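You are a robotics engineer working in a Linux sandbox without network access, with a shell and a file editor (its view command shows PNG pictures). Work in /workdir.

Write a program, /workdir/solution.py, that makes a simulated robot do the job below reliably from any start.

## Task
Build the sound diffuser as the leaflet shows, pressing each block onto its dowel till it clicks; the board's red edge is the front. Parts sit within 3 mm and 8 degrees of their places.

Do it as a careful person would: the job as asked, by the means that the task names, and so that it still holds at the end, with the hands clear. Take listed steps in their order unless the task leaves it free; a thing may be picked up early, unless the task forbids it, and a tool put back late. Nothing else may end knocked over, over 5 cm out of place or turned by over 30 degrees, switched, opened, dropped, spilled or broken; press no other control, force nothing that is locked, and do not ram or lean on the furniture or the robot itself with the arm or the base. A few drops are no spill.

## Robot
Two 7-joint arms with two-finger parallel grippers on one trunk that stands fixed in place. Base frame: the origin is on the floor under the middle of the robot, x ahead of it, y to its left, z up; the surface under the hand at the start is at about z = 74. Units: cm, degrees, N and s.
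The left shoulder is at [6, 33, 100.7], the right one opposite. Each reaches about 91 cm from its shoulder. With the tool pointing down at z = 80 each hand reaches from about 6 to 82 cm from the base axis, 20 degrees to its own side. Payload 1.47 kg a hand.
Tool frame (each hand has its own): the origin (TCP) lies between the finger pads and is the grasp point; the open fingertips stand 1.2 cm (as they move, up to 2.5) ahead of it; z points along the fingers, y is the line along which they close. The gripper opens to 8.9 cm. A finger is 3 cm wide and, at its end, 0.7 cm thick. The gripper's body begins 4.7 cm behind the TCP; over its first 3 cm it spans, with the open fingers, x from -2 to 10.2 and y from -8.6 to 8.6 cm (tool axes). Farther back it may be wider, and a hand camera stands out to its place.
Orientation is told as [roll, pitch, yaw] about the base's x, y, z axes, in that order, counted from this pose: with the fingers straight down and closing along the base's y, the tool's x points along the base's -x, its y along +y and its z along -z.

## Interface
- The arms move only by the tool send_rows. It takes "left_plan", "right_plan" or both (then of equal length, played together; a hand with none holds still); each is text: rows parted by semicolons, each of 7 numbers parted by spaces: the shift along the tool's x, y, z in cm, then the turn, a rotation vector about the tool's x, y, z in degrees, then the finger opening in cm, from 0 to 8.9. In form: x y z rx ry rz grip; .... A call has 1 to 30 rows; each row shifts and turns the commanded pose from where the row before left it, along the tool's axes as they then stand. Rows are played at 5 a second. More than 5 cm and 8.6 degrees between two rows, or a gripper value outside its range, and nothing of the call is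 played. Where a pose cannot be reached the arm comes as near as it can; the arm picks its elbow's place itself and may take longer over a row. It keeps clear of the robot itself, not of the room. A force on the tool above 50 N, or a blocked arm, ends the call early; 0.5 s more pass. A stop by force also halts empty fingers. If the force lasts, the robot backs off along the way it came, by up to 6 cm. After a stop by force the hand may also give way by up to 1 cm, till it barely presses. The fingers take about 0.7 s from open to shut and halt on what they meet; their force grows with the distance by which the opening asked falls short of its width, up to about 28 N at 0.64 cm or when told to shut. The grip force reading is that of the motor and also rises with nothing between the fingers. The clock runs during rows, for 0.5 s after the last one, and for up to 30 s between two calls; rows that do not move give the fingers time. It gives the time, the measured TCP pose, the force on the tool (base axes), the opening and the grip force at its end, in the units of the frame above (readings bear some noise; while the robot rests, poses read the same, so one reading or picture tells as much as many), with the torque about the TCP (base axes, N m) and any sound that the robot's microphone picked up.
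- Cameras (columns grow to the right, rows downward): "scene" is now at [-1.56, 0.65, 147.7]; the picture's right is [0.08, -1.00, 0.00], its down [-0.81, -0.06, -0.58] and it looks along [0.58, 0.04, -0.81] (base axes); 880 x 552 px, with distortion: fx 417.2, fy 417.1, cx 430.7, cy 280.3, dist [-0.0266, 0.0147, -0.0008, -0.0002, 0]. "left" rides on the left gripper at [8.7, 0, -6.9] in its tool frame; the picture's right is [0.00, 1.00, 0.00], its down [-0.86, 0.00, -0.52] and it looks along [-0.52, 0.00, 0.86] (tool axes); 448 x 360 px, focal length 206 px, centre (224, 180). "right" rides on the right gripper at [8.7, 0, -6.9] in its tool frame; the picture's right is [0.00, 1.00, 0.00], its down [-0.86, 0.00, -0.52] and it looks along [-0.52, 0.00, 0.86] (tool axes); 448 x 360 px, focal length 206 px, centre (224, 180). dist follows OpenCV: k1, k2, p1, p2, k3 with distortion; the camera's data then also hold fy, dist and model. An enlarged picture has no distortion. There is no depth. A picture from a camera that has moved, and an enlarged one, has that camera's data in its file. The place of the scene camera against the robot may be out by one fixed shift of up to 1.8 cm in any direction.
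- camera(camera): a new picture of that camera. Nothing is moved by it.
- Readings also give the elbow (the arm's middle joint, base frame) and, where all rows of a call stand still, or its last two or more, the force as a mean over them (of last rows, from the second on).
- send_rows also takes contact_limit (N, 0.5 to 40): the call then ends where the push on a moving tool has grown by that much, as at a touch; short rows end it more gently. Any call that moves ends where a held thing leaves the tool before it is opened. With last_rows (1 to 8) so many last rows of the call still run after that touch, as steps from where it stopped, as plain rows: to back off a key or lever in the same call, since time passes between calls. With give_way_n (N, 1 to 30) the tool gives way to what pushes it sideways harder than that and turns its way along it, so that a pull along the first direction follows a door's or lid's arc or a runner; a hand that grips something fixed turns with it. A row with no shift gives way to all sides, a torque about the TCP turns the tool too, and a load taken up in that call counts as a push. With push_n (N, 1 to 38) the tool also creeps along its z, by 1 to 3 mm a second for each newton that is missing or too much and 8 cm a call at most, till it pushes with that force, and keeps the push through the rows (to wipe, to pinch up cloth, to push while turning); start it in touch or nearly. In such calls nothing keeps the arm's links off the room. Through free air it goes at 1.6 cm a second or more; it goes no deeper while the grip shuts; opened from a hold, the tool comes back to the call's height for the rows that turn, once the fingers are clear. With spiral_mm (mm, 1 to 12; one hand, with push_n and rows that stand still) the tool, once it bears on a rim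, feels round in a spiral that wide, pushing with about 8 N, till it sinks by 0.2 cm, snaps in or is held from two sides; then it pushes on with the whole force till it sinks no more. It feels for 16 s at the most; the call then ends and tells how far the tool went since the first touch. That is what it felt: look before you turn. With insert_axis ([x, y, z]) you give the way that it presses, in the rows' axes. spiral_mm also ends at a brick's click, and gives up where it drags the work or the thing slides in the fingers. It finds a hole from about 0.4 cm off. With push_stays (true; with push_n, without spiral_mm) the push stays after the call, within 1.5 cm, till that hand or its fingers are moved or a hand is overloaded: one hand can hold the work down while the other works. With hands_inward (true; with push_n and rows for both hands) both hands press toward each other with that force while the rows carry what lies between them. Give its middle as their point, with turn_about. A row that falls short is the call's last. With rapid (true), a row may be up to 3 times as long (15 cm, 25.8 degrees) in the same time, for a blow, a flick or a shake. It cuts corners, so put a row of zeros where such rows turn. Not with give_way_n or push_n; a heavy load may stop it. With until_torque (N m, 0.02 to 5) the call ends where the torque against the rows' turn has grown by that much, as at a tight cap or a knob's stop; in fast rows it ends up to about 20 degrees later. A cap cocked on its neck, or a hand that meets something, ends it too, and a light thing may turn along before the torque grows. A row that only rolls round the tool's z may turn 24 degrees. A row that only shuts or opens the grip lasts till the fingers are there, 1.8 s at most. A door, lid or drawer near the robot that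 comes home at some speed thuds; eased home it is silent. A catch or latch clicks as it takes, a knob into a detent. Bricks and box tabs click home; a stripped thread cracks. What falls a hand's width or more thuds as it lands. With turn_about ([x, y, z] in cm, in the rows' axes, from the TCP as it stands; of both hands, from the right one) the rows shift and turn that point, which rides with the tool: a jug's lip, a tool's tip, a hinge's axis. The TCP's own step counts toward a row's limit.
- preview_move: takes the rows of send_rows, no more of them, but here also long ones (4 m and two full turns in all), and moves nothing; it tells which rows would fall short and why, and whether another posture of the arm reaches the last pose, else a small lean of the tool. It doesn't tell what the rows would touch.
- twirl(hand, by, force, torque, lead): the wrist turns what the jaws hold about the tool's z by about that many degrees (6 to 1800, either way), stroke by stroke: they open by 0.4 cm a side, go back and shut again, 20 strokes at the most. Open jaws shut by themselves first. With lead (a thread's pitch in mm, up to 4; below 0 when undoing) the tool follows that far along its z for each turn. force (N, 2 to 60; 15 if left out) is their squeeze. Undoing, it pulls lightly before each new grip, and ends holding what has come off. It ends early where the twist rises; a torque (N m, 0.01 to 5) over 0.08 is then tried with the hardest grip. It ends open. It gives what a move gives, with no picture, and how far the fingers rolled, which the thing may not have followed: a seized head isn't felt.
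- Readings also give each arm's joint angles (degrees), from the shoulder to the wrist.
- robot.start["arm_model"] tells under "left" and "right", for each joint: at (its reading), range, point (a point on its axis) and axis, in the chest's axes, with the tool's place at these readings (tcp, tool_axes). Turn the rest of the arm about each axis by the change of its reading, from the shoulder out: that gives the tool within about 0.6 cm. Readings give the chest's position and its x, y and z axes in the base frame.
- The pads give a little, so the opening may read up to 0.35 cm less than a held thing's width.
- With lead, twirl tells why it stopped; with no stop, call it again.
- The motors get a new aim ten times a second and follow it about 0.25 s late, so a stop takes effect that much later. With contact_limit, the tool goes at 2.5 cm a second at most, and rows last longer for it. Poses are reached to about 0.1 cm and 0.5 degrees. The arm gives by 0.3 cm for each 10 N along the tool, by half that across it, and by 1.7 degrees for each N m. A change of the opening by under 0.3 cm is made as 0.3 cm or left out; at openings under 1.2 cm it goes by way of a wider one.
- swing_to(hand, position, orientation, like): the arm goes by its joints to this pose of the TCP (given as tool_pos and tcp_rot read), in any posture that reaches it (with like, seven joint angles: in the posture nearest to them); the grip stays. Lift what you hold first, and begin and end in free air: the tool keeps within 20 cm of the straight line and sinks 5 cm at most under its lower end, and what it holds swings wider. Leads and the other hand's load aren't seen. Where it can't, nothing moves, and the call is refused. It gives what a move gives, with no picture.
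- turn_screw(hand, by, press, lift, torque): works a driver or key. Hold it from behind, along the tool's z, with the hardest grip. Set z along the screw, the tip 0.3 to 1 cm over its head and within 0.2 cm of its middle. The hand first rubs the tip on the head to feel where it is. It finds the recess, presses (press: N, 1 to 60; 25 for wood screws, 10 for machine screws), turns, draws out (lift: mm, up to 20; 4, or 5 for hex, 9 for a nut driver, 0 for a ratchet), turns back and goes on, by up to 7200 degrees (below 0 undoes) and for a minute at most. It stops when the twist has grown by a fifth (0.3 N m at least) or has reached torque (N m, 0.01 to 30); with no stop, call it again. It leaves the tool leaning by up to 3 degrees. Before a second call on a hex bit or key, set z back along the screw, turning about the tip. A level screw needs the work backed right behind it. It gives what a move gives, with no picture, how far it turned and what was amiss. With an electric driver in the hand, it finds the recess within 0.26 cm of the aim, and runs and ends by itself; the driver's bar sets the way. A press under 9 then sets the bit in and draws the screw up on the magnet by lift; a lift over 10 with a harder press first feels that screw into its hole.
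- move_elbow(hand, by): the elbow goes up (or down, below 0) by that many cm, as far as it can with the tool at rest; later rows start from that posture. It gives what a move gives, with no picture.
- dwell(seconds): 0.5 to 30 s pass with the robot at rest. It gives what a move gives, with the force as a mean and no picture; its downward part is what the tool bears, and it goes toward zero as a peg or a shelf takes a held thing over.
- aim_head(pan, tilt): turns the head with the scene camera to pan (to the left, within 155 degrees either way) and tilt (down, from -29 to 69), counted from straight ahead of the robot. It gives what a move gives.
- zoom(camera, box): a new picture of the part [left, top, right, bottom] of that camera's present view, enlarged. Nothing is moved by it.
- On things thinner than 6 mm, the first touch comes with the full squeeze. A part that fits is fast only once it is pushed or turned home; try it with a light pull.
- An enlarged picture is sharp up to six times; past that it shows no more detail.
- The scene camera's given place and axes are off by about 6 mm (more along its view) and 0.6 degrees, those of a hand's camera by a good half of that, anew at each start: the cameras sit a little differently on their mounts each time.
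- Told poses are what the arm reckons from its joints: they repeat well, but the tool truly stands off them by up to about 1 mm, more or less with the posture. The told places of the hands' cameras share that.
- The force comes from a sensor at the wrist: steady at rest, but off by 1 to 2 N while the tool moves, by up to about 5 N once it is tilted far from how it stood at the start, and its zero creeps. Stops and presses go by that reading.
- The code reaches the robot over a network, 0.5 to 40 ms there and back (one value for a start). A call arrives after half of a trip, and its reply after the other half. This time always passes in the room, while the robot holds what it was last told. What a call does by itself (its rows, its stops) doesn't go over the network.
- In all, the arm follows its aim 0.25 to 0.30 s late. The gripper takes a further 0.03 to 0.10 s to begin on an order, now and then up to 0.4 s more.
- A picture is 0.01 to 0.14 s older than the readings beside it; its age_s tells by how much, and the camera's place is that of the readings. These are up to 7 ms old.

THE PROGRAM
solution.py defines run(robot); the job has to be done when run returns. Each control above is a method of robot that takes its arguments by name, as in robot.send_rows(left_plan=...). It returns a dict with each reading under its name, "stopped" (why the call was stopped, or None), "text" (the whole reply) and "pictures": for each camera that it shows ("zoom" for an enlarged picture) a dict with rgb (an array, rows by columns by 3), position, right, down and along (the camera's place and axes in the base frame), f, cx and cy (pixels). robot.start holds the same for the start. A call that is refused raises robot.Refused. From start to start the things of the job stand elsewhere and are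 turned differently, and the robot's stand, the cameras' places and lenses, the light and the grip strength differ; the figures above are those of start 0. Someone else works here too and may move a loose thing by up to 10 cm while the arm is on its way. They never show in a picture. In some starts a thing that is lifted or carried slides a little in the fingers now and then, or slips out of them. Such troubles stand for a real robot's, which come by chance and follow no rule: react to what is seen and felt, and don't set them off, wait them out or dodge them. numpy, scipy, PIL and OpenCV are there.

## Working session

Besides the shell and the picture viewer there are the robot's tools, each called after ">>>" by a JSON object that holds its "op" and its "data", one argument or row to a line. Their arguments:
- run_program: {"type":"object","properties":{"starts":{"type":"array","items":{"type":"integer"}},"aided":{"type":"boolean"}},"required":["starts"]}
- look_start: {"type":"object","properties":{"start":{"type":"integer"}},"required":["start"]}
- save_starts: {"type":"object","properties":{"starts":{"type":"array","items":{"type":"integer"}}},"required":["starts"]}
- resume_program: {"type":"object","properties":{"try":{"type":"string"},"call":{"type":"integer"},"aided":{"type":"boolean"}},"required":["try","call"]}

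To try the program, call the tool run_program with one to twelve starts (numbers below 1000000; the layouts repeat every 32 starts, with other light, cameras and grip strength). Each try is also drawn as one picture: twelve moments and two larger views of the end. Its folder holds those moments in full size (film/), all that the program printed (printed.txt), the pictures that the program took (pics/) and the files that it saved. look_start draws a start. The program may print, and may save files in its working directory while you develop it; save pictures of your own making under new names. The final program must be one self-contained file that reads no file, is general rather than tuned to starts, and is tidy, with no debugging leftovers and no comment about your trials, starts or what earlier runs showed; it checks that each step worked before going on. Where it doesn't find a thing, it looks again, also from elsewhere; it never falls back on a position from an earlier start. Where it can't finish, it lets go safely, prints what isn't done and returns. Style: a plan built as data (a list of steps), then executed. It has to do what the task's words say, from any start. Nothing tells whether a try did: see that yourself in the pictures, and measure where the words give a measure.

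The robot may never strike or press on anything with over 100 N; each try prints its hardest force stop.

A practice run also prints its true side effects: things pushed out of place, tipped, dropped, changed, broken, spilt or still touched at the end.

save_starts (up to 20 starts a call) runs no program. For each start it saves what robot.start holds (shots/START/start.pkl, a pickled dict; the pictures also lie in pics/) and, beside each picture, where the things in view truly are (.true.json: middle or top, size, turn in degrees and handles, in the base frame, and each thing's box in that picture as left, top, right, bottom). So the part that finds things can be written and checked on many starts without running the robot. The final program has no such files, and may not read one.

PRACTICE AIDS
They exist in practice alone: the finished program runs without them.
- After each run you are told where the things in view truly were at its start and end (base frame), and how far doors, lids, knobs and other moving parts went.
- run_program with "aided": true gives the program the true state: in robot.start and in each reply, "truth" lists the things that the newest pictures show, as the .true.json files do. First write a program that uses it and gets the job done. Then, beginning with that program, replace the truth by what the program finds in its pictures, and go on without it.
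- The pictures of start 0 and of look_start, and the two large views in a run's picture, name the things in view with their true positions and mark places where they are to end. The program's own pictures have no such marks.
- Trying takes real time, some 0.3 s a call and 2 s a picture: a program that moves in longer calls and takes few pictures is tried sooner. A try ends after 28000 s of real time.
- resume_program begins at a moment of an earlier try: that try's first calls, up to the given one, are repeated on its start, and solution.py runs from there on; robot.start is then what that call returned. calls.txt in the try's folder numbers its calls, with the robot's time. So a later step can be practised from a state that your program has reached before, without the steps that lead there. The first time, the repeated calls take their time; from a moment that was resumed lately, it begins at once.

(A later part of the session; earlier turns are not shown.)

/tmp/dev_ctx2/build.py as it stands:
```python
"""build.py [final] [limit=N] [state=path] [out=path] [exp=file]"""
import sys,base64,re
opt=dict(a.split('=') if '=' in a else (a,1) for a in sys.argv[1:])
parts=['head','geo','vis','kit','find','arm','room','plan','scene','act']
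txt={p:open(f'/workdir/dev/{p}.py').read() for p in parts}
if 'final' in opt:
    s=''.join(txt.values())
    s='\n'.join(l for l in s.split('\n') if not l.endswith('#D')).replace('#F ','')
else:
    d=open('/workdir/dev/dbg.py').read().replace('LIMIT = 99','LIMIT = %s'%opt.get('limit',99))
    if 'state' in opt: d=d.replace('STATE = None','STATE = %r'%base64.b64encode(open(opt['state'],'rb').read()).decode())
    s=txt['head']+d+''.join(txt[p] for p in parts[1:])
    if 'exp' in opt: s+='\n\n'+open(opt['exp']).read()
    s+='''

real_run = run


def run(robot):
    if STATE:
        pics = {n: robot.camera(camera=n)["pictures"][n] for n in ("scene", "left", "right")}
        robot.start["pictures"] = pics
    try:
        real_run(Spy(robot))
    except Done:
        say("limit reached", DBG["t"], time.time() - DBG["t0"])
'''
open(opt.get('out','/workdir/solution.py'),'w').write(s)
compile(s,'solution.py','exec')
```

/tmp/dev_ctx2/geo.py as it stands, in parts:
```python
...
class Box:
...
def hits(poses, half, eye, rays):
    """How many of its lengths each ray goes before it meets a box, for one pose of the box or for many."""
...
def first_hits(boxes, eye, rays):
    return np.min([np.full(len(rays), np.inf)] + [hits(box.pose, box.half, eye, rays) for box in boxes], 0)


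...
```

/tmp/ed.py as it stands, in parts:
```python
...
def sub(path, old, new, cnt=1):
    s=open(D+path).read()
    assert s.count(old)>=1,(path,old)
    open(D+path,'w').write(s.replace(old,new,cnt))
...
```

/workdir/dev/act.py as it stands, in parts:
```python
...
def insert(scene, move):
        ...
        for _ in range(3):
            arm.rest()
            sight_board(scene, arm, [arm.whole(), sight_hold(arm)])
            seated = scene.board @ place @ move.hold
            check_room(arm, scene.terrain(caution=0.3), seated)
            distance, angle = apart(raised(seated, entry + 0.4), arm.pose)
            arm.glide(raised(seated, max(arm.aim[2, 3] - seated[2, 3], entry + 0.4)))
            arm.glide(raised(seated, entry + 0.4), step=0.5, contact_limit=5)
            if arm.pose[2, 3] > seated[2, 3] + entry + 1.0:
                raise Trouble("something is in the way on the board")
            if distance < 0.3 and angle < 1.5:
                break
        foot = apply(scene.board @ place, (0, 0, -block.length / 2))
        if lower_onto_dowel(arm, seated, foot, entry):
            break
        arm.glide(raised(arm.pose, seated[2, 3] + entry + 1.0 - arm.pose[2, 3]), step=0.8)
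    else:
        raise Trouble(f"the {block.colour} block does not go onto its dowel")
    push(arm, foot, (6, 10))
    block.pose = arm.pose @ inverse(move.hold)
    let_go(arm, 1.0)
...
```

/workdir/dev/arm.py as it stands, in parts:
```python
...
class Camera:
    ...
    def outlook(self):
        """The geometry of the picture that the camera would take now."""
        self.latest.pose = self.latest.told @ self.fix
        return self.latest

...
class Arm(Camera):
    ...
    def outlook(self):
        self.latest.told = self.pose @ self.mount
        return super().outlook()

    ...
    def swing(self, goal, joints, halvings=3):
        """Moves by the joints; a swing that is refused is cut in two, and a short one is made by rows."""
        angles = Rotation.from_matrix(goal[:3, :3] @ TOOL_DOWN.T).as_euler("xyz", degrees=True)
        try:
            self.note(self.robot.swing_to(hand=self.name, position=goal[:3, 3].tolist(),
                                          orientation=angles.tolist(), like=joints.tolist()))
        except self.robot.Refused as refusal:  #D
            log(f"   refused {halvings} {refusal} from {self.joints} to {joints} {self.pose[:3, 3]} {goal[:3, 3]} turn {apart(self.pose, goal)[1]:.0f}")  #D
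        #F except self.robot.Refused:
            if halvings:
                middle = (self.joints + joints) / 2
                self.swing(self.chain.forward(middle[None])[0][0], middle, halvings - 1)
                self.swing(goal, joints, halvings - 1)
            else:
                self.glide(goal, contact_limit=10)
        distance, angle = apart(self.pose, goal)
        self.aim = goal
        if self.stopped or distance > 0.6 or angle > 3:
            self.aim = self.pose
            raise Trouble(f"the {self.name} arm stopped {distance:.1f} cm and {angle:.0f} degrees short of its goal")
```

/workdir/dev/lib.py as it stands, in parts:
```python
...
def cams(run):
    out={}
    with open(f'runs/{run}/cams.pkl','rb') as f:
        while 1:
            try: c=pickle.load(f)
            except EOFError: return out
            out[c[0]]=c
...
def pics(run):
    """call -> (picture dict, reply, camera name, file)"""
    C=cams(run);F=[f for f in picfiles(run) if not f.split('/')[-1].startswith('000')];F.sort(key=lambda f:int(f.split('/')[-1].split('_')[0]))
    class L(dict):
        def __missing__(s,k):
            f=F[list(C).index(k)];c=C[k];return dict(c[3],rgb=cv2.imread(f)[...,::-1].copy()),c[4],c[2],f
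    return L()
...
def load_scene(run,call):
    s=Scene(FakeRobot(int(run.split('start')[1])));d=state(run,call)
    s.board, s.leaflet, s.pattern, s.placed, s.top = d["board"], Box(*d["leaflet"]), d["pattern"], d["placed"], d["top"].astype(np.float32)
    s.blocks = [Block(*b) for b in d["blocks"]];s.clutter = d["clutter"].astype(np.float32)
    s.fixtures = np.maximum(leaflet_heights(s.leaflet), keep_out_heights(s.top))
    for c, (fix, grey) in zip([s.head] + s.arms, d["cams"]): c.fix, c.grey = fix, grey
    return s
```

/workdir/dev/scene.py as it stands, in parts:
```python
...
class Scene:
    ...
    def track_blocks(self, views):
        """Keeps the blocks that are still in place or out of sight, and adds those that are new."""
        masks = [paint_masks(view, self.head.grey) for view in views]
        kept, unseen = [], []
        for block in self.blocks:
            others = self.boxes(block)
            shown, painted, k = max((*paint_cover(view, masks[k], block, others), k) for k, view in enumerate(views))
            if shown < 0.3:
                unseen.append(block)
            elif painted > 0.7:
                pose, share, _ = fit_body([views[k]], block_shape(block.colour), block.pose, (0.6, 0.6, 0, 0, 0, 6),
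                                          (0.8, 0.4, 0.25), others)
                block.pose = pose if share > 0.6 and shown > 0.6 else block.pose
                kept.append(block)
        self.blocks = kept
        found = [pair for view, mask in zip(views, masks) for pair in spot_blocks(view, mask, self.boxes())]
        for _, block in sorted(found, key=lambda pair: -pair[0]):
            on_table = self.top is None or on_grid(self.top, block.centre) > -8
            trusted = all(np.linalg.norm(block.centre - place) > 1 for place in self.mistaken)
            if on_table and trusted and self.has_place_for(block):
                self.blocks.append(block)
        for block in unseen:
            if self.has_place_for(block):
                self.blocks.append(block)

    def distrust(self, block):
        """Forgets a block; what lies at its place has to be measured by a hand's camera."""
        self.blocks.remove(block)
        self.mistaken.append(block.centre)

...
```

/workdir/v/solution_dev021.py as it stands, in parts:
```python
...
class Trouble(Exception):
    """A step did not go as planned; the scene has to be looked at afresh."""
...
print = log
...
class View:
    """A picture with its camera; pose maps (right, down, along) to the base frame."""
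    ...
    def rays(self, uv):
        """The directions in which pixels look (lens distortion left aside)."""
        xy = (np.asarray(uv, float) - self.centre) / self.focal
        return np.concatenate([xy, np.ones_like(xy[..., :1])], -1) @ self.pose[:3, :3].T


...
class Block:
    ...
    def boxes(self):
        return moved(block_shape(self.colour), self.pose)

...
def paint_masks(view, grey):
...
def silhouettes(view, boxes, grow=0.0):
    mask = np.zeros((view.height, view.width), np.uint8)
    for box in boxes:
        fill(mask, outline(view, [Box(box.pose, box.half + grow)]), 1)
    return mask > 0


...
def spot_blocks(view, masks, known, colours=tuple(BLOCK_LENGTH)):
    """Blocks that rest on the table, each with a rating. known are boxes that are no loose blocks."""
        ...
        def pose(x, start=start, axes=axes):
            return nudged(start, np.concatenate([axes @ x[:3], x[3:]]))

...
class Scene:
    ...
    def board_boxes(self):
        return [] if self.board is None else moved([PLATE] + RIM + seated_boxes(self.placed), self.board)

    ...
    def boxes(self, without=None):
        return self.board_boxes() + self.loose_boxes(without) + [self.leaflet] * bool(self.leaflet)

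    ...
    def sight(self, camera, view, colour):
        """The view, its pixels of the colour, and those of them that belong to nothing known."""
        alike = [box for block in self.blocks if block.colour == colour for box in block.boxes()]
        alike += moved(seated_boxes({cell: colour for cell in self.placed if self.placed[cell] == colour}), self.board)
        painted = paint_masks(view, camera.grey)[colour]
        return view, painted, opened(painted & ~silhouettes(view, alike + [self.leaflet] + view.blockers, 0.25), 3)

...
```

View /workdir/v/m.png

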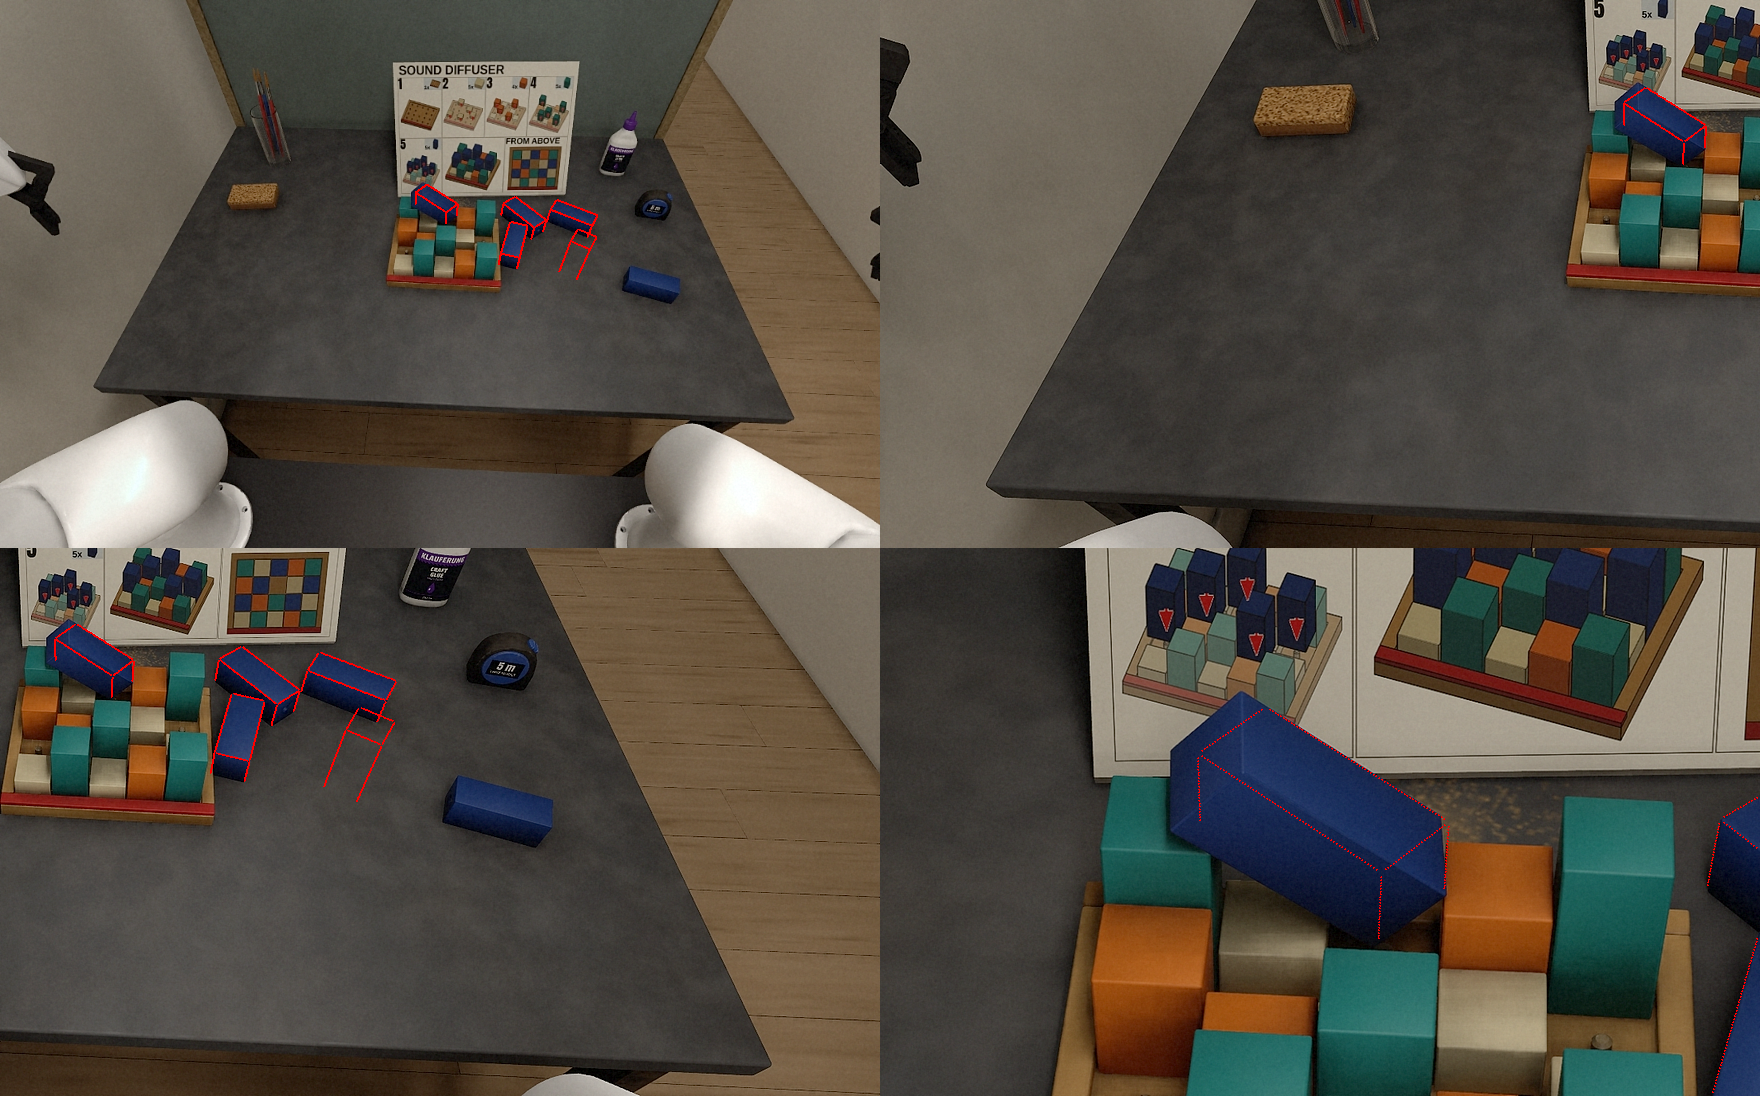

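```bash
cd /workdir; cat dev/geo.py | sed -n 1,109p | grep -n "^def \|^class \|^    def " ; grep -n "def first_hits" -A12 dev/*.py | grep -v "^dev/[a-z][0-9]" | head -30
cat > dev/r13.py <<'EOF'
exec(open('dev/lib.py').read())
import re
def over(s,view,block):
    uv = np.argwhere(s.sight(s.head, view, block.colour)[2] & silhouettes(view, block.boxes(), 1.0))[:, ::-1]
    if not len(uv): return 0,0
    own=[Box(box.pose, box.half + 0.4) for box in block.boxes()]
    board, own = (first_hits(boxes, view.eye, view.rays(uv)) for boxes in (s.board_boxes(), own))
    return (board < own).mean(),len(uv)
for run in sorted(glob.glob('runs/'+sys.argv[1])):
    run=run[5:];P=pics(run);C=cams(run)
    cks=sorted(int(f.split('ck')[-1][:-4]) for f in glob.glob(f'runs/{run}/ck*.bin'))
    for a,b in zip(cks,cks[1:]):
        calls=[k for k in C if a<k<b and C[k][2]=='scene']
        first=[k for k in calls if C[k][1]=='scene']
        if not first: continue
        s=load_scene(run,a);k0=first[0]
        for k in (k0+1,k0+2):
            if k not in C: continue
            view=View(P[k][0],s.head.fix);masks=paint_masks(view,s.head.grey)
            s.blocks=[]
            for r,bl in spot_blocks(view,masks,s.boxes()):
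                if np.linalg.norm(bl.centre-s.board[:3,3])<24:
                    f,n=over(s,view,bl)
                    print(run,k,bl.colour,bl.centre,'%.2f'%f,n,flush=True)
EOF
(python dev/r13.py '021_start[19]*' > /tmp/o1.txt &  python dev/r13.py '021_start2*' > /tmp/o2.txt; wait) ; cat /tmp/o1.txt /tmp/o2.txt | wc -l; cat /tmp/o1.txt /tmp/o2.txt | awk '$(NF-1)>0.02' | head -50
```

```text
8:def unit(v):
12:def turn(*rotvec):
16:def frame(position=(0, 0, 0), rotation=None):
24:def inverse(pose):
28:def apply(pose, points):
32:def spread_out(poses, points):
37:def shifted(pose, by):
41:def nudged(pose, step):
46:def apart(a, b):
52:def heading(v):
57:class Box:
63:    def between(low, high, bevel=0.1):
67:    def moved(self, pose):
70:    def corners(self):
73:    def distance(self, points):
78:def hits(poses, half, eye, rays):
88:def first_hits(boxes, eye, rays):
92:def moved(boxes, pose):
96:def skin(boxes, spacing):
106:def surroundings(boxes, margin):
dev/geo.py:88:def first_hits(boxes, eye, rays):
dev/geo.py-89-    return np.min([np.full(len(rays), np.inf)] + [hits(box.pose, box.half, eye, rays) for box in boxes], 0)
dev/geo.py-90-
dev/geo.py-91-
dev/geo.py-92-def moved(boxes, pose):
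dev/geo.py-93-    return [box.moved(pose) for box in boxes]
dev/geo.py-94-
dev/geo.py-95-
dev/geo.py-96-def skin(boxes, spacing):
dev/geo.py-97-    """Points spread over the faces of boxes."""
dev/geo.py-98-    points = []
dev/geo.py-99-    for box in boxes:
dev/geo.py-100-        steps = [np.linspace(-1, 1, int(np.ceil(2 * half / spacing)) + 1) for half in box.half]
534
021_start9 341 orange [73.33 -1.14 76.  ] 0.26 2191
021_start9 342 orange [73.39 -1.14 76.  ] 0.27 1995
021_start9 1133 blue [75.85  1.93 76.  ] 0.25 3230
021_start9 1182 blue [76.44  3.13 76.  ] 0.30 2648
021_start9 1244 blue [76.14  3.57 76.  ] 0.24 2737
021_start9 1336 blue [76.41  4.91 76.  ] 0.20 2496
021_start9 1367 blue [76.1   4.62 76.  ] 0.15 2253
```

```bash
cd /workdir; cat > /tmp/e.py <<'EOF'
exec(open('/workdir/dev/ed.py').read())
sub('scene.py','''        found = [pair for view, mask in zip(views, masks) for pair in spot_blocks(view, mask, self.boxes())]
''','''        found = [(rating, block) for view, mask in zip(views, masks)
                 for rating, block in spot_blocks(view, mask, self.boxes()) if not self.overlies_board(view, block)]
''')
sub('scene.py','''    def distrust(self, block):''','''    def overlies_board(self, view, block):
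        """Whether a block that seems to rest on the table also shows where the board would hide it."""
        patch = self.sight(self.head, view, block.colour)[2] & silhouettes(view, block.boxes(), 1.0)
        rays = view.rays(np.argwhere(patch)[:, ::-1])
        own = hits(block.pose, block.boxes()[0].half + 0.4, view.eye, rays)
        return (first_hits(self.board_boxes(), view.eye, rays) < own).sum() > 0.08 * len(rays)

    def behind_board(self):
        """The blocks that the head sees behind the board, and that may in truth lie on it."""
        view = self.head.outlook()
        board = silhouettes(view, self.board_boxes())
        return [block for block in self.blocks if (silhouettes(view, block.boxes()) & board).any()
                and np.linalg.norm((block.centre - view.eye)[:2]) > np.linalg.norm((self.board[:3, 3] - view.eye)[:2])]

    def distrust(self, block):''')
sub('act.py','''            if arm.pose[2, 3] > seated[2, 3] + entry + 1.0:
                raise Trouble''','''            if arm.pose[2, 3] > seated[2, 3] + entry + 1.0:
                for other in scene.behind_board():
                    if other.colour == block.colour:
                        scene.distrust(other)
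                raise Trouble''')
sub('arm.py','''        if self.stopped or distance > 0.6 or angle > 3:
            self.aim = self.pose
            raise Trouble(f"the {self.name} arm stopped {distance:.1f} cm and {angle:.0f} degrees short of its goal")''','''        if self.stopped or distance > 0.6 or angle > 3:
            self.aim = self.pose
            raise Trouble(self.stopped or f"the {self.name} arm ended {distance:.1f} cm and {angle:.0f} degrees off")''')
EOF
python /tmp/e.py; sed -n 75,92p dev/geo.py; sed -n 1,60p dev/vis.py; for s in 15 23; do grep -n "fingers missed" -B14 -A6 runs/021_start$s/log.txt | cut -c1-190| grep -v "track board\|checkpoint"; done
```

```text
        return np.linalg.norm(np.maximum(over, 0), axis=-1) + np.minimum(over.max(-1), 0)


def hits(poses, half, eye, rays):
    """How many of its lengths each ray goes before it meets a box, for one pose of the box or for many."""
    origin = (eye - poses[..., None, :3, 3]) @ poses[..., :3, :3]
    ways = rays @ poses[..., :3, :3]
    ways = np.where(np.abs(ways) < 1e-9, 1e-9, ways)
    a, b = (-half - origin) / ways, (half - origin) / ways
    enter, leave = np.minimum(a, b).max(-1), np.maximum(a, b).min(-1)
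    return np.where((enter < leave) & (leave > 0), enter, np.inf)


def first_hits(boxes, eye, rays):
    return np.min([np.full(len(rays), np.inf)] + [hits(box.pose, box.half, eye, rays) for box in boxes], 0)


def moved(boxes, pose):
# ---------------------------------------------------------------- pictures and edge fitting

class View:
    """A picture with its camera; pose maps (right, down, along) to the base frame."""

    def __init__(self, picture, fix=None, blockers=()):
        self.rgb = picture["rgb"]
        self.height, self.width = self.rgb.shape[:2]
        axes = np.stack([picture[k] for k in ("right", "down", "along")], 1)
        self.told = frame(picture["position"], Rotation.from_matrix(axes).as_matrix())
        self.pose = self.told if fix is None else self.told @ fix
        self.focal = np.array([picture["f"], picture.get("fy", picture["f"])])
        self.centre = np.array([picture["cx"], picture["cy"]]) - PIXEL_MIDDLE
        self.dist = picture.get("dist")
        self.blockers = list(blockers)

    @property
    def eye(self):
        return self.pose[:3, 3]

    def tones(self):
        """Brightness and two colour channels, scaled so that edges in shade count too."""
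        level = np.log(cv2.GaussianBlur(self.rgb.astype(np.float32), (0, 0), 0.7) + 14)
        r, g, b = np.moveaxis(level, 2, 0)
        return np.dstack([(r + g + b) / 3, r - b, 1.2 * (g - (r + b) / 2)])

    def pixels(self, local):
        xy = local[..., :2] / np.maximum(local[..., 2:], 1e-3)
        if self.dist is not None:
            k1, k2, p1, p2, k3 = self.dist
            x, y = np.moveaxis(np.clip(xy, -2, 2), -1, 0)
            r = x * x + y * y
            gain = 1 + r * (k1 + r * (k2 + r * k3))
            xy = np.stack([x * gain + 2 * p1 * x * y + p2 * (r + 2 * x * x),
                           y * gain + 2 * p2 * x * y + p1 * (r + 2 * y * y)], -1)
        return xy * self.focal + self.centre

    def project(self, points):
        return self.pixels((np.asarray(points, float) - self.eye) @ self.pose[:3, :3])

    def inside(self, uv, border=2):
        return ((uv >= border) & (uv <= (self.width - 1 - border, self.height - 1 - border))).all(-1)

    def sees(self, points, others=()):
        free = first_hits(self.blockers + list(others), self.eye, points - self.eye) >= 1
        return self.inside(self.project(points)) & free

    def rays(self, uv):
        """The directions in which pixels look (lens distortion left aside)."""
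        xy = (np.asarray(uv, float) - self.centre) / self.focal
        return np.concatenate([xy, np.ones_like(xy[..., :1])], -1) @ self.pose[:3, :3].T


def sample(image, uv):
    """Values of an image at an array of pixel places."""
    uv = np.asarray(uv, np.float32)
    grid = uv.reshape(uv.shape[0], -1, 2)
    values = cv2.remap(image, grid, None, cv2.INTER_LINEAR, borderMode=cv2.BORDER_REPLICATE)
    return values.reshape(uv.shape[:-1] + image.shape[2:])
84- 203.5 #182 MOVE left cream insert from [67.14 50.55 75.25] to [61.37 -2.75 77.04] tilt 0/0 cost 2.5 open 5.7 cert 1.0
85- 208.3 #185   sight block share 1.00 n 32 moved [ 0.25  0.29 -0.  ] 1.6
86- 208.3 #185    hole cream end 1 contrast 0.5 w 3
87- 223.4 #193 INJECTED DROP cream 2
88- 225.9 #195 Trouble with 'press a cream block on in column 5, row 2 from the front': injected drop.
91- 233.7 #203   survey {'c': 2, 'o': 4, 't': 5, 'b': 5} missing ['cream']
92- 246.1 #211   stray? cream at [59.28  3.83 78.  ] views 3 middle [59.28  3.83 78.25]
93- 246.1 #211   stray cream share 0.58 cover 0.63 n 64 at [59.11  4.05 78.34] axis [ 0.14  0.44 -0.89]
94- 246.1 #211    hole cream end -1 contrast 44.3 w 1
95- 246.1 #211    hole cream end -1 contrast 2.0 w 1
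96- 246.1 #211 MOVE right cream lay from [59.11  4.05 78.34] to [ 52.5 -25.   76. ] tilt -46/30 cost 4.2 open 5.7 cert 14.0
97- 259.7 #216   sight block share 0.52 n 17 moved [-0.22  0.13 -0.  ] 2.5
98: 265.7 #219 Trouble with 'press a cream block on in column 5, row 2 from the front': the fingers missed the cream block.
101- 270.3 #225   survey {'c': 2, 'o': 4, 't': 5, 'b': 5} missing ['cream']
102- 284.5 #234   stray? cream at [74.21  3.67 78.  ] views 3 middle [77.21  4.42 76.  ]
103- 284.5 #234   stray cream share 0.39 cover 0.50 n 56 at [76.95  3.96 76.14] axis [0.44 0.17 0.88]
104- 297.9 #242   stray? cream at [60.37  4.4  78.  ] views 3 middle [59.62  3.65 78.25]
284- 811.0 #666    !! ['stopped (left hand): the held thing left the tool; the commanded pose is now the measured one'] stopped (left hand): the held thing left the tool; the commanded pose 
285- 811.0 #666 Trouble with 'press a teal block on in column 2, row 1 from the front': the left arm stopped 7.9 cm and 29 degrees short of its goal.
288- 816.8 #673   survey {'c': 0, 'o': 0, 't': 5, 'b': 5} missing []
289- 820.4 #676    hole teal end 1 contrast 4.1 w 3
290- 820.4 #676 MOVE left teal stand from [39.73 30.04 76.  ] to [55.5  59.   77.75] tilt -30/60 cost 2.8 open 5.7 cert 5.116226205737018
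291- 826.9 #680   sight block share 1.00 n 48 moved [-0.06  0.02 -0.04] 0.9
292- 826.9 #680    hole teal end 1 contrast 1.1 w 3
293- 841.1 #689   sight hold share 1.0 n 0 moved [ 0.09  0.08 -0.09] [0.05 0.23 0.1 ] down [-0.86  0.    0.5 ]
294- 845.7 #692   set down at [-0.   -0.03  0.01] F [ 0.  -0.3  1.8]
295- 848.1 #694 MOVE left teal insert from [55.5  59.   77.75] to [63.18  6.22 79.51] tilt 0/0 cost 1.5 open 5.7 cert 8.116226205737018
296- 856.5 #699   sight block share 1.00 n 48 moved [ 0.05  0.02 -0.02] 0.2
297- 856.5 #699    hole teal end 1 contrast 0.7 w 3
298: 862.1 #702 Trouble with 'press a teal block on in column 2, row 1 from the front': the fingers missed the teal block.
301- 866.0 #707   survey {'c': 0, 'o': 0, 't': 5, 'b': 5} missing []
302- 866.0 #708    hole teal end 1 contrast 0.7 w 1
303- 866.0 #708 MOVE left teal insert from [50.35 61.76 77.75] to [63.18  6.22 79.51] tilt 0/0 cost 1.5 open 5.7 cert 1.0
304- 870.2 #711   sight block share 0.98 n 47 moved [ 0.07  0.19 -0.02] 0.2
```

```bash
cd /workdir; sed -n 1,75p dev/geo.py; sed -n 92,110p dev/geo.py; sed -n 60,200p dev/vis.py; cat dev/room.py
```

```text
# ---------------------------------------------------------------- geometry

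UP = np.array([0.0, 0.0, 1.0])
TOOL_DOWN = np.diag([-1.0, 1.0, -1.0])
CORNERS = np.array(list(itertools.product((-1.0, 1.0), repeat=3)))


def unit(v):
    return v / np.maximum(np.linalg.norm(v, axis=-1, keepdims=True), 1e-9)


def turn(*rotvec):
    return Rotation.from_rotvec(np.array(rotvec, float), degrees=True).as_matrix()


def frame(position=(0, 0, 0), rotation=None):
    pose = np.eye(4)
    pose[:3, 3] = position
    if rotation is not None:
        pose[:3, :3] = rotation
    return pose


def inverse(pose):
    return frame(-pose[:3, :3].T @ pose[:3, 3], pose[:3, :3].T)


def apply(pose, points):
    return np.asarray(points, float) @ pose[:3, :3].T + pose[:3, 3]


def spread_out(poses, points):
    """The same points under each of many poses."""
    return points @ poses[:, :3, :3].transpose(0, 2, 1) + poses[:, None, :3, 3]


def shifted(pose, by):
    return frame(pose[:3, 3] + by, pose[:3, :3])


def nudged(pose, step):
    """The pose shifted by step[:3] and turned about its own origin by step[3:], in outer axes."""
    return frame(pose[:3, 3] + step[:3], turn(*step[3:]) @ pose[:3, :3])


def apart(a, b):
    """Distance and angle between two poses."""
    angle = Rotation.from_matrix(a[:3, :3].T @ b[:3, :3]).magnitude()
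    return np.linalg.norm(a[:3, 3] - b[:3, 3]), np.degrees(angle)


def heading(v):
    return np.degrees(np.arctan2(v[1], v[0]))


@dataclass
class Box:
    pose: np.ndarray
    half: np.ndarray
    bevel: float = 0.1

    @staticmethod
    def between(low, high, bevel=0.1):
        low, high = np.array(low, float), np.array(high, float)
        return Box(frame((low + high) / 2), (high - low) / 2, bevel)

    def moved(self, pose):
        return Box(pose @ self.pose, self.half, self.bevel)

    def corners(self):
        return apply(self.pose, CORNERS * self.half)

    def distance(self, points):
        over = np.abs((points - self.pose[:3, 3]) @ self.pose[:3, :3]) - self.half
        return np.linalg.norm(np.maximum(over, 0), axis=-1) + np.minimum(over.max(-1), 0)
def moved(boxes, pose):
    return [box.moved(pose) for box in boxes]


def skin(boxes, spacing):
    """Points spread over the faces of boxes."""
    points = []
    for box in boxes:
        steps = [np.linspace(-1, 1, int(np.ceil(2 * half / spacing)) + 1) for half in box.half]
        grid = np.array(list(itertools.product(*steps)))
        points.append(apply(box.pose, grid[np.abs(grid).max(1) == 1] * box.half))
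    return np.vstack(points)


def surroundings(boxes, margin):
    return np.vstack([Box(box.pose, box.half + margin).corners() for box in boxes])


    return values.reshape(uv.shape[:-1] + image.shape[2:])


@functools.lru_cache(maxsize=None)
def edge_marks(half, spacing):
    """Points along the twelve edges of a box, their directions and the two faces' normals."""
    marks, axes = [], np.eye(3)
    for k in range(3):
        i, j = (k + 1) % 3, (k + 2) % 3
        count = max(1, round(2 * (half[k] - 0.2) / spacing))
        for si, sj in itertools.product((-1, 1), repeat=2):
            for t in ((np.arange(count) + 0.5) / count * 2 - 1) * (half[k] - 0.2):
                a, b = si * axes[i], sj * axes[j]
                marks.append([t * axes[k] + a * half[i] + b * half[j], axes[k], a, b])
    return np.array(marks).transpose(1, 0, 2)


def visible_edges(view, boxes, others, spacing):
    """Points on those edges of the boxes that the view shows, with their directions."""
    points, ways = [], []
    for box in boxes:
        place, way, a, b = edge_marks(tuple(box.half), spacing) @ box.pose[:3, :3].T
        place = place + box.pose[:3, 3]
        ray = unit(view.eye - place)
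        face_a, face_b = (ray * a).sum(1), (ray * b).sum(1)
        rim = unit(np.cross(way, ray))
        rim *= np.sign((rim * (a + b)).sum(1, keepdims=True))
        bulge = np.where((face_a * face_b > 0)[:, None], unit(a + b), rim)
        place = place + box.bevel * (bulge - a - b)
        keep = (np.maximum(face_a, face_b) > 0.1) & (place[:, 2] > TABLE + 0.3)
        points.append(place[keep])
        ways.append(way[keep])
    points, ways = np.vstack(points), np.vstack(ways)
    lifted = points + 0.3 * unit(view.eye - points)
    keep = view.sees(lifted, list(boxes) + list(others))
    return points[keep], ways[keep]


def find_edges(view, points, ways, reach, spacing):
    """For each point, how many pixels along its normal the picture's edge lies, and how strong it is."""
    uv = view.project(points)
    along = view.project(points + ways * spacing / 2) - uv
    normal = unit(along)[:, ::-1] * (1, -1)
    depth = (points - view.eye) @ view.pose[:3, 2]
    span = np.clip(reach * view.focal[0] / depth, 1.6, 40)
    steps = np.arange(-np.ceil(span.max()) - 2, np.ceil(span.max()) + 2.1, 0.5)
    places = (uv[:, None, None] + normal[:, None, None] * steps[None, :, None, None]
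              + along[:, None, None] * np.linspace(-0.8, 0.8, 5)[None, None, :, None])
    profile = sample(view.tones, places).mean(2)
    slope = np.linalg.norm(profile[:, 4:] - profile[:, :-4], axis=2)
    steps = steps[2:-2]
    peak = np.zeros_like(slope, bool)
    peak[:, 1:-1] = (slope[:, 1:-1] >= slope[:, :-2]) & (slope[:, 1:-1] > slope[:, 2:])
    nearness = 1 - 0.6 * (steps / span[:, None]) ** 2
    score = np.sqrt(slope) * nearness * peak * (np.abs(steps) <= span[:, None])
    rows, best = np.arange(len(uv)), score.argmax(1).clip(1, len(steps) - 2)
    left, mid, right = (slope[rows, best + k] for k in (-1, 0, 1))
    offset = steps[best] + np.clip(0.25 * (right - left) / np.maximum(2 * mid - left - right, 1e-6), -0.3, 0.3)
    return uv, normal, offset, mid * (score[rows, best] > 0), view.focal[0] / depth


def fit_edges(sightings, model, spread, reaches, spacing=0.6, start=0.0):
    """Fits parameters so that the edges of boxes fall on the edges in pictures.

    A sighting is (view, boxes in their body's frame, other boxes that may hide them).
    model(x) gives a (camera pose, body pose) pair for each; spread is how far each parameter may stray.
    Gives the parameters, the share of edge points that were found in place, and their number.
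    """
    spread = np.asarray(spread, float)
    x, free = np.zeros(len(spread)) + start, np.flatnonzero(spread)
    share, count = 0.0, 0
    for reach in reaches:
        found = []
        for index, ((view, boxes, others), (camera, body)) in enumerate(zip(sightings, model(x))):
            view.tones
            view = copy.copy(view)
            view.pose = camera
            points, ways = visible_edges(view, moved(boxes, body), others, spacing)
            if len(points):
                uv, normal, offset, strength, scale = find_edges(view, points, ways, reach, spacing)
                goal = (uv * normal).sum(1) + offset
                found.append((index, view, apply(inverse(body), points), normal, goal, strength, scale))
        if not found:
            return x, 0.0, 0

        def misses(values):
            pairs = model(values)
            return np.concatenate([
                (view.pixels(apply(inverse(pairs[i][0]) @ pairs[i][1], local)) * normal).sum(1) - goal
                for i, view, local, normal, goal, _, _ in found])

        strength, scale = (np.concatenate([f[k] for f in found]) for k in (5, 6))
        trust = np.clip((strength - 0.04) / 0.12, 0, 1)
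        miss = misses(x)
        slopes = np.stack([(misses(x + 0.01 * np.eye(len(x))[k]) - miss) / 0.01 for k in free], 1)
        step = np.zeros(len(free))
        for width in (1.0, 0.5, 0.3, 0.3):
            soft = np.maximum(width * reach * scale, 0.5)
            weight = trust / (1 + ((miss + slopes @ step) / soft) ** 2) ** 2 / (2 + (0.15 * scale) ** 2)
            normal_matrix = slopes.T @ (weight[:, None] * slopes) + np.diag(spread[free] ** -2)
            step = -np.linalg.solve(normal_matrix, slopes.T @ (weight * miss) + x[free] / spread[free] ** 2)
        x[free] += step
        in_place = (np.abs(miss + slopes @ step) < np.maximum(1.0, 0.08 * scale)) & (strength > 0.07)
        share, count = in_place.mean(), int(in_place.sum())
    return x, share, count


def fit_widely(sightings, model, spread, reaches, tries):
    """The best of fits from scattered starts, since parallel edges can be taken for each other."""
    chance, best = np.random.default_rng(0), fit_edges(sightings, model, spread, reaches)
    for k in range(1, tries):
        start = best[0] * (k % 2) + chance.normal(0, spread) * 0.6
        best = max(best, fit_edges(sightings, model, spread, reaches, start=start), key=lambda fit: fit[1])
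    return best


def fit_body(views, boxes, pose, spread, reaches, others=(), tries=1):
    """The pose of one body as the views show it, the share of its edges found, and their number."""
    def model(x):
        return [(view.pose, nudged(pose, x)) for view in views]

    x, share, count = fit_widely([(view, boxes, others) for view in views], model, spread, reaches, tries)
    return nudged(pose, x), share, count


# ---------------------------------------------------------------- what stands in the way

GRID, GRID_CORNER, GRID_SHAPE = 0.25, np.array([0.0, -100.0]), (800, 520)
GRID_XY = np.dstack(np.meshgrid(np.arange(GRID_SHAPE[1]), np.arange(GRID_SHAPE[0]))) * GRID + GRID_CORNER
MARGINS = (0.25, 0.5, 1.0, 1.75)


def on_grid(image, points):
    column = np.clip((points[..., 0] - GRID_CORNER[0]) / GRID + 0.5, 0, GRID_SHAPE[1] - 1).astype(np.intp)
    row = np.clip((points[..., 1] - GRID_CORNER[1]) / GRID + 0.5, 0, GRID_SHAPE[0] - 1).astype(np.intp)
    return image[row, column]


def depth_inside(mask):
    """For each grid cell, its distance from the nearest cell outside the mask."""
    return cv2.distanceTransform(mask.astype(np.uint8), cv2.DIST_L2, 5) * GRID


class Terrain:
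    """The height over the table of whatever stands on it; a hand above it may go straight up and down."""

    def __init__(self, ground, boxes, top=None):
        heights = np.zeros(GRID_SHAPE, np.float32)
        for corners in sorted((box.corners() for box in boxes), key=lambda c: c[:, 2].max()):
            hull = cv2.convexHull(((corners[:, :2] - GRID_CORNER) / GRID).astype(np.float32))[:, 0]
            fill(heights, hull, float(corners[:, 2].max() - TABLE))
        self.heights, self.top = np.maximum(heights, ground), top
        self.swollen = {}

    def overlap(self, points, margin):
        """How far each set of points would have to rise to keep the margin."""
        if margin not in self.swollen:
            size = 2 * round(margin / GRID) + 1
            grown = cv2.dilate(self.heights, cv2.getStructuringElement(cv2.MORPH_ELLIPSE, (size, size)))
            self.swollen[margin] = TABLE + np.where(grown > 0, grown + margin, 0.3)
        return (on_grid(self.swollen[margin], points) - points[..., 2]).max(-1)

    def room(self, points):
        """The widest margin that each set of points keeps, or zero."""
        room, left = np.zeros(len(points)), np.arange(len(points))
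        for margin in MARGINS:
            left = left[self.overlap(points[left], margin) <= 0]
            room[left] = margin
        return room


def leaflet_box(view, corners):
    """The leaflet as a thin box: its foot rests on the table and its sides are parallel."""
    top_left, top_right, right, left = on_plane(view, corners, TABLE) - view.eye
    along = unit(right - left)
    rise = np.cross(np.cross(left, top_left), np.cross(right, top_right))
    rise = unit(rise - along * (rise @ along)) * np.sign(rise[2])
    normal = np.cross(along, rise)
    height = max((ray * (left @ normal) / (ray @ normal) - left) @ rise for ray in (top_left, top_right))
    pose = frame(view.eye + (left + right + height * rise) / 2, np.stack([along, rise, normal], 1))
    return Box(pose, np.array([np.linalg.norm(right - left), height, 0.4]) / 2)


def leaflet_heights(leaflet):
    """A ramp up the leaflet's face, and its full height for a little way behind it."""
    offset = GRID_XY - leaflet.pose[:2, 3]
    normal, top = leaflet.pose[:3, 2], leaflet.corners()[:, 2].max() - TABLE
    ramp = leaflet.pose[2, 3] - TABLE + (0.4 - offset @ normal[:2]) / max(normal[2], 0.02)
    near = (np.abs(offset @ leaflet.pose[:2, 0]) < leaflet.half[0] + 0.5) & (offset @ normal[:2] > -15)
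    return (np.clip(ramp, 0, top) * near).astype(np.float32)


def table_top(view, masks, known):
    """Each grid cell's distance inside the table's outline; negative outside."""
    uv = view.project(np.dstack([GRID_XY, np.full(GRID_SHAPE, TABLE)]))
    bare = (masks["table"] | silhouettes(view, known, 0.5)).astype(np.float32)
    bare = (sample(bare, uv) > 0.5) & view.inside(uv) & (GRID_XY[..., 0] > 30)
    top = np.zeros(GRID_SHAPE, np.uint8)
    fill(top, cv2.convexHull(patches(opened(bare, 17), 1)[0].astype(np.float32))[:, 0], 1)
    return depth_inside(top) - depth_inside(1 - top)


def clutter_heights(view, masks, known, top):
    """The most that unknown things on the table can measure in height, given what they hide of it."""
    strange = opened(closed(~masks["table"] & ~silhouettes(view, known, 0.7), 3), 5)
    angles, ranges = np.radians(np.arange(-80, 80, 0.2)), np.arange(20, 220, 0.5)
    ways = np.stack([np.cos(angles), np.sin(angles), 0 * angles], 1)
    points = np.array([*view.eye[:2], TABLE]) + ways[:, None] * ranges[:, None]
    blocked = sample(strange.astype(np.float32), view.project(points)) > 0.5
    blocked &= np.maximum.accumulate(~blocked & (on_grid(top, points) > 0), 1)
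    ends = np.minimum.accumulate(np.where(blocked, 1e3, ranges)[:, ::-1], 1)[:, ::-1]
    heights = np.minimum((view.eye[2] - TABLE) * (1 - ranges / ends), 26).astype(np.float32)
    x, y = np.moveaxis(GRID_XY - view.eye[:2], 2, 0)
    places = np.dstack([(np.hypot(x, y) - ranges[0]) / 0.5, np.degrees(np.arctan2(y, x) - angles[0]) / 0.2])
    return sample(heights, places) * (top > 2)


def keep_out_heights(top):
    """The robot's own trunk, and the unknown room from a little way past the table's ends."""
    x, y = np.moveaxis(GRID_XY, 2, 0)
    ends = y[(top > 0) & (x < 80)]
    walls = (y > max(ends.max() + 12, 64)) | (y < min(ends.min() - 12, -64))
    return (150 * walls + 36 * ((x < 15) & (np.abs(y) < 24))).astype(np.float32)
```

```bash
cd /workdir; python dev/build.py final out=/tmp/final.py; awk 'length>120{print FILENAME": "FNR": "length}' /tmp/final.py; wc /tmp/final.py; cat > dev/lint.py <<'EOF'
import ast,sys,re,collections
src=open(sys.argv[1]).read();tree=ast.parse(src)
names=collections.Counter()
for n in ast.walk(tree):
    if isinstance(n,ast.Name) and isinstance(n.ctx,ast.Load): names[n.id]+=1
    if isinstance(n,ast.Attribute) and isinstance(n.ctx,ast.Load): names[n.attr]+=1
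for n in ast.walk(tree):
    if isinstance(n,(ast.FunctionDef,ast.ClassDef)) and not names[n.name] and not n.name.startswith('__'): print('unused def',n.name)
    if isinstance(n,ast.Attribute) and isinstance(n.ctx,ast.Store) and not names[n.attr]: print('unused attr',n.attr,n.lineno)
    if isinstance(n,ast.FunctionDef):
        loads={m.id for m in ast.walk(n) if isinstance(m,ast.Name) and isinstance(m.ctx,ast.Load)}
        stores={m.id for m in ast.walk(n) if isinstance(m,ast.Name) and isinstance(m.ctx,ast.Store)}|{a.arg for a in n.args.args}
        for u in stores-loads-{'_','self'}: print('unused local',n.name,u)
for n in tree.body:
    if isinstance(n,ast.Assign):
        for m in ast.walk(n):
            if isinstance(m,ast.Name) and isinstance(m.ctx,ast.Store) and not names[m.id]: print('unused global',m.id)
    if isinstance(n,(ast.Import,ast.ImportFrom)):
        for a in n.names:
            if not names[a.asname or a.name]: print('unused import',a.name)
import builtins
defined={n.name for n in ast.walk(tree) if isinstance(n,(ast.FunctionDef,ast.ClassDef))}|{m.id for m in ast.walk(tree) if isinstance(m,ast.Name) and isinstance(m.ctx,ast.Store)}|{a.arg for a in ast.walk(tree) if isinstance(a,ast.arg)}|{a.asname or a.name for a in ast.walk(tree) if isinstance(a,ast.alias)}|set(dir(builtins))|{h.name for h in ast.walk(tree) if isinstance(h,ast.ExceptHandler)}
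for m in ast.walk(tree):
    if isinstance(m,ast.Name) and m.id not in defined: print('undefined',m.id,m.lineno)
EOF
python dev/lint.py /tmp/final.py
```

```text
/tmp/final.py: 576: 122
/tmp/final.py: 647: 123
/tmp/final.py: 829: 123
/tmp/final.py: 1227: 125
/tmp/final.py: 1411: 122
/tmp/final.py: 1415: 122
/tmp/final.py: 1520: 130
  2132  12356 101623 /tmp/final.py
unused local find_leaflet view
unused local press scene
unused def run
```

```bash
cd /workdir; awk 'length>120{print FNR": "$0}' /tmp/final.py; grep -n "bevel\|\.force\|\.torque\|\.tones\|still=\|PIXEL_MIDDLE\|\.examined\|\.mistaken\|spacing=" /tmp/final.py
```

```text
576:                         rated.append((share + cover + 0.5 * (votes[inner] > 0).sum() / len(pixels), count * share, block))
647:     return Block(colour, pose, failures=1) if cover > 0.3 and share > 0.55 and share + cover > 1.1 and count > 30 else None
829:             rotation = rotation @ (np.eye(3) + np.sin(angles[:, k]) * cross + (1 - np.cos(angles[:, k])) * (cross @ cross))
1227:         poses = np.array([place @ quarter @ pinch(length / 2, BLOCK_WIDTH, *kind) for kind in kinds for quarter in QUARTERS])
1411:         path = np.vstack([np.linspace(a, b, int(np.abs(b - a).max() / 1.5) + 2) for a, b in itertools.pairwise(postures)])
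1415:         if max(terrain.overlap(parts, 1.0).max() for parts in (spread_out(lowered, points), chain.link_points(path))) > 0:
1520:         seen, share, _ = fit_board([view], rough, self.placed, (2, 2, 2, 1, 1, 4), (1.5, 1, 0.6, 0.4, 0.25, 0.15, 0.15), tries=12)
16:PIXEL_MIDDLE = 0.5
89:    bevel: float = 0.1
92:    def between(low, high, bevel=0.1):
94:        return Box(frame((low + high) / 2), (high - low) / 2, bevel)
97:        return Box(pose @ self.pose, self.half, self.bevel)
151:        self.centre = np.array([picture["cx"], picture["cy"]]) - PIXEL_MIDDLE
226:        place = place + box.bevel * (bulge - a - b)
246:    profile = sample(view.tones, places).mean(2)
259:def fit_edges(sightings, model, spread, reaches, spacing=0.6, start=0.0):
272:            view.tones
936:        self.force = np.array(reply[self.name + "_force"])
937:        self.torque = np.array(reply[self.name + "_ft_torque"])
953:    def glide(self, *goals, step=2.5, still=0, **options):
975:        self.glide(still=1)
1463:        self.views, self.mistaken = [], []
1581:            trusted = all(np.linalg.norm(block.centre - place) > 1 for place in self.mistaken)
1605:        self.mistaken.append(block.centre)
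1856:        arrived = arm.glide(bearing(arm, contact, force, point), step=0.4, still=1)
1970:        if not block.examined:
1972:            block.examined = True
```

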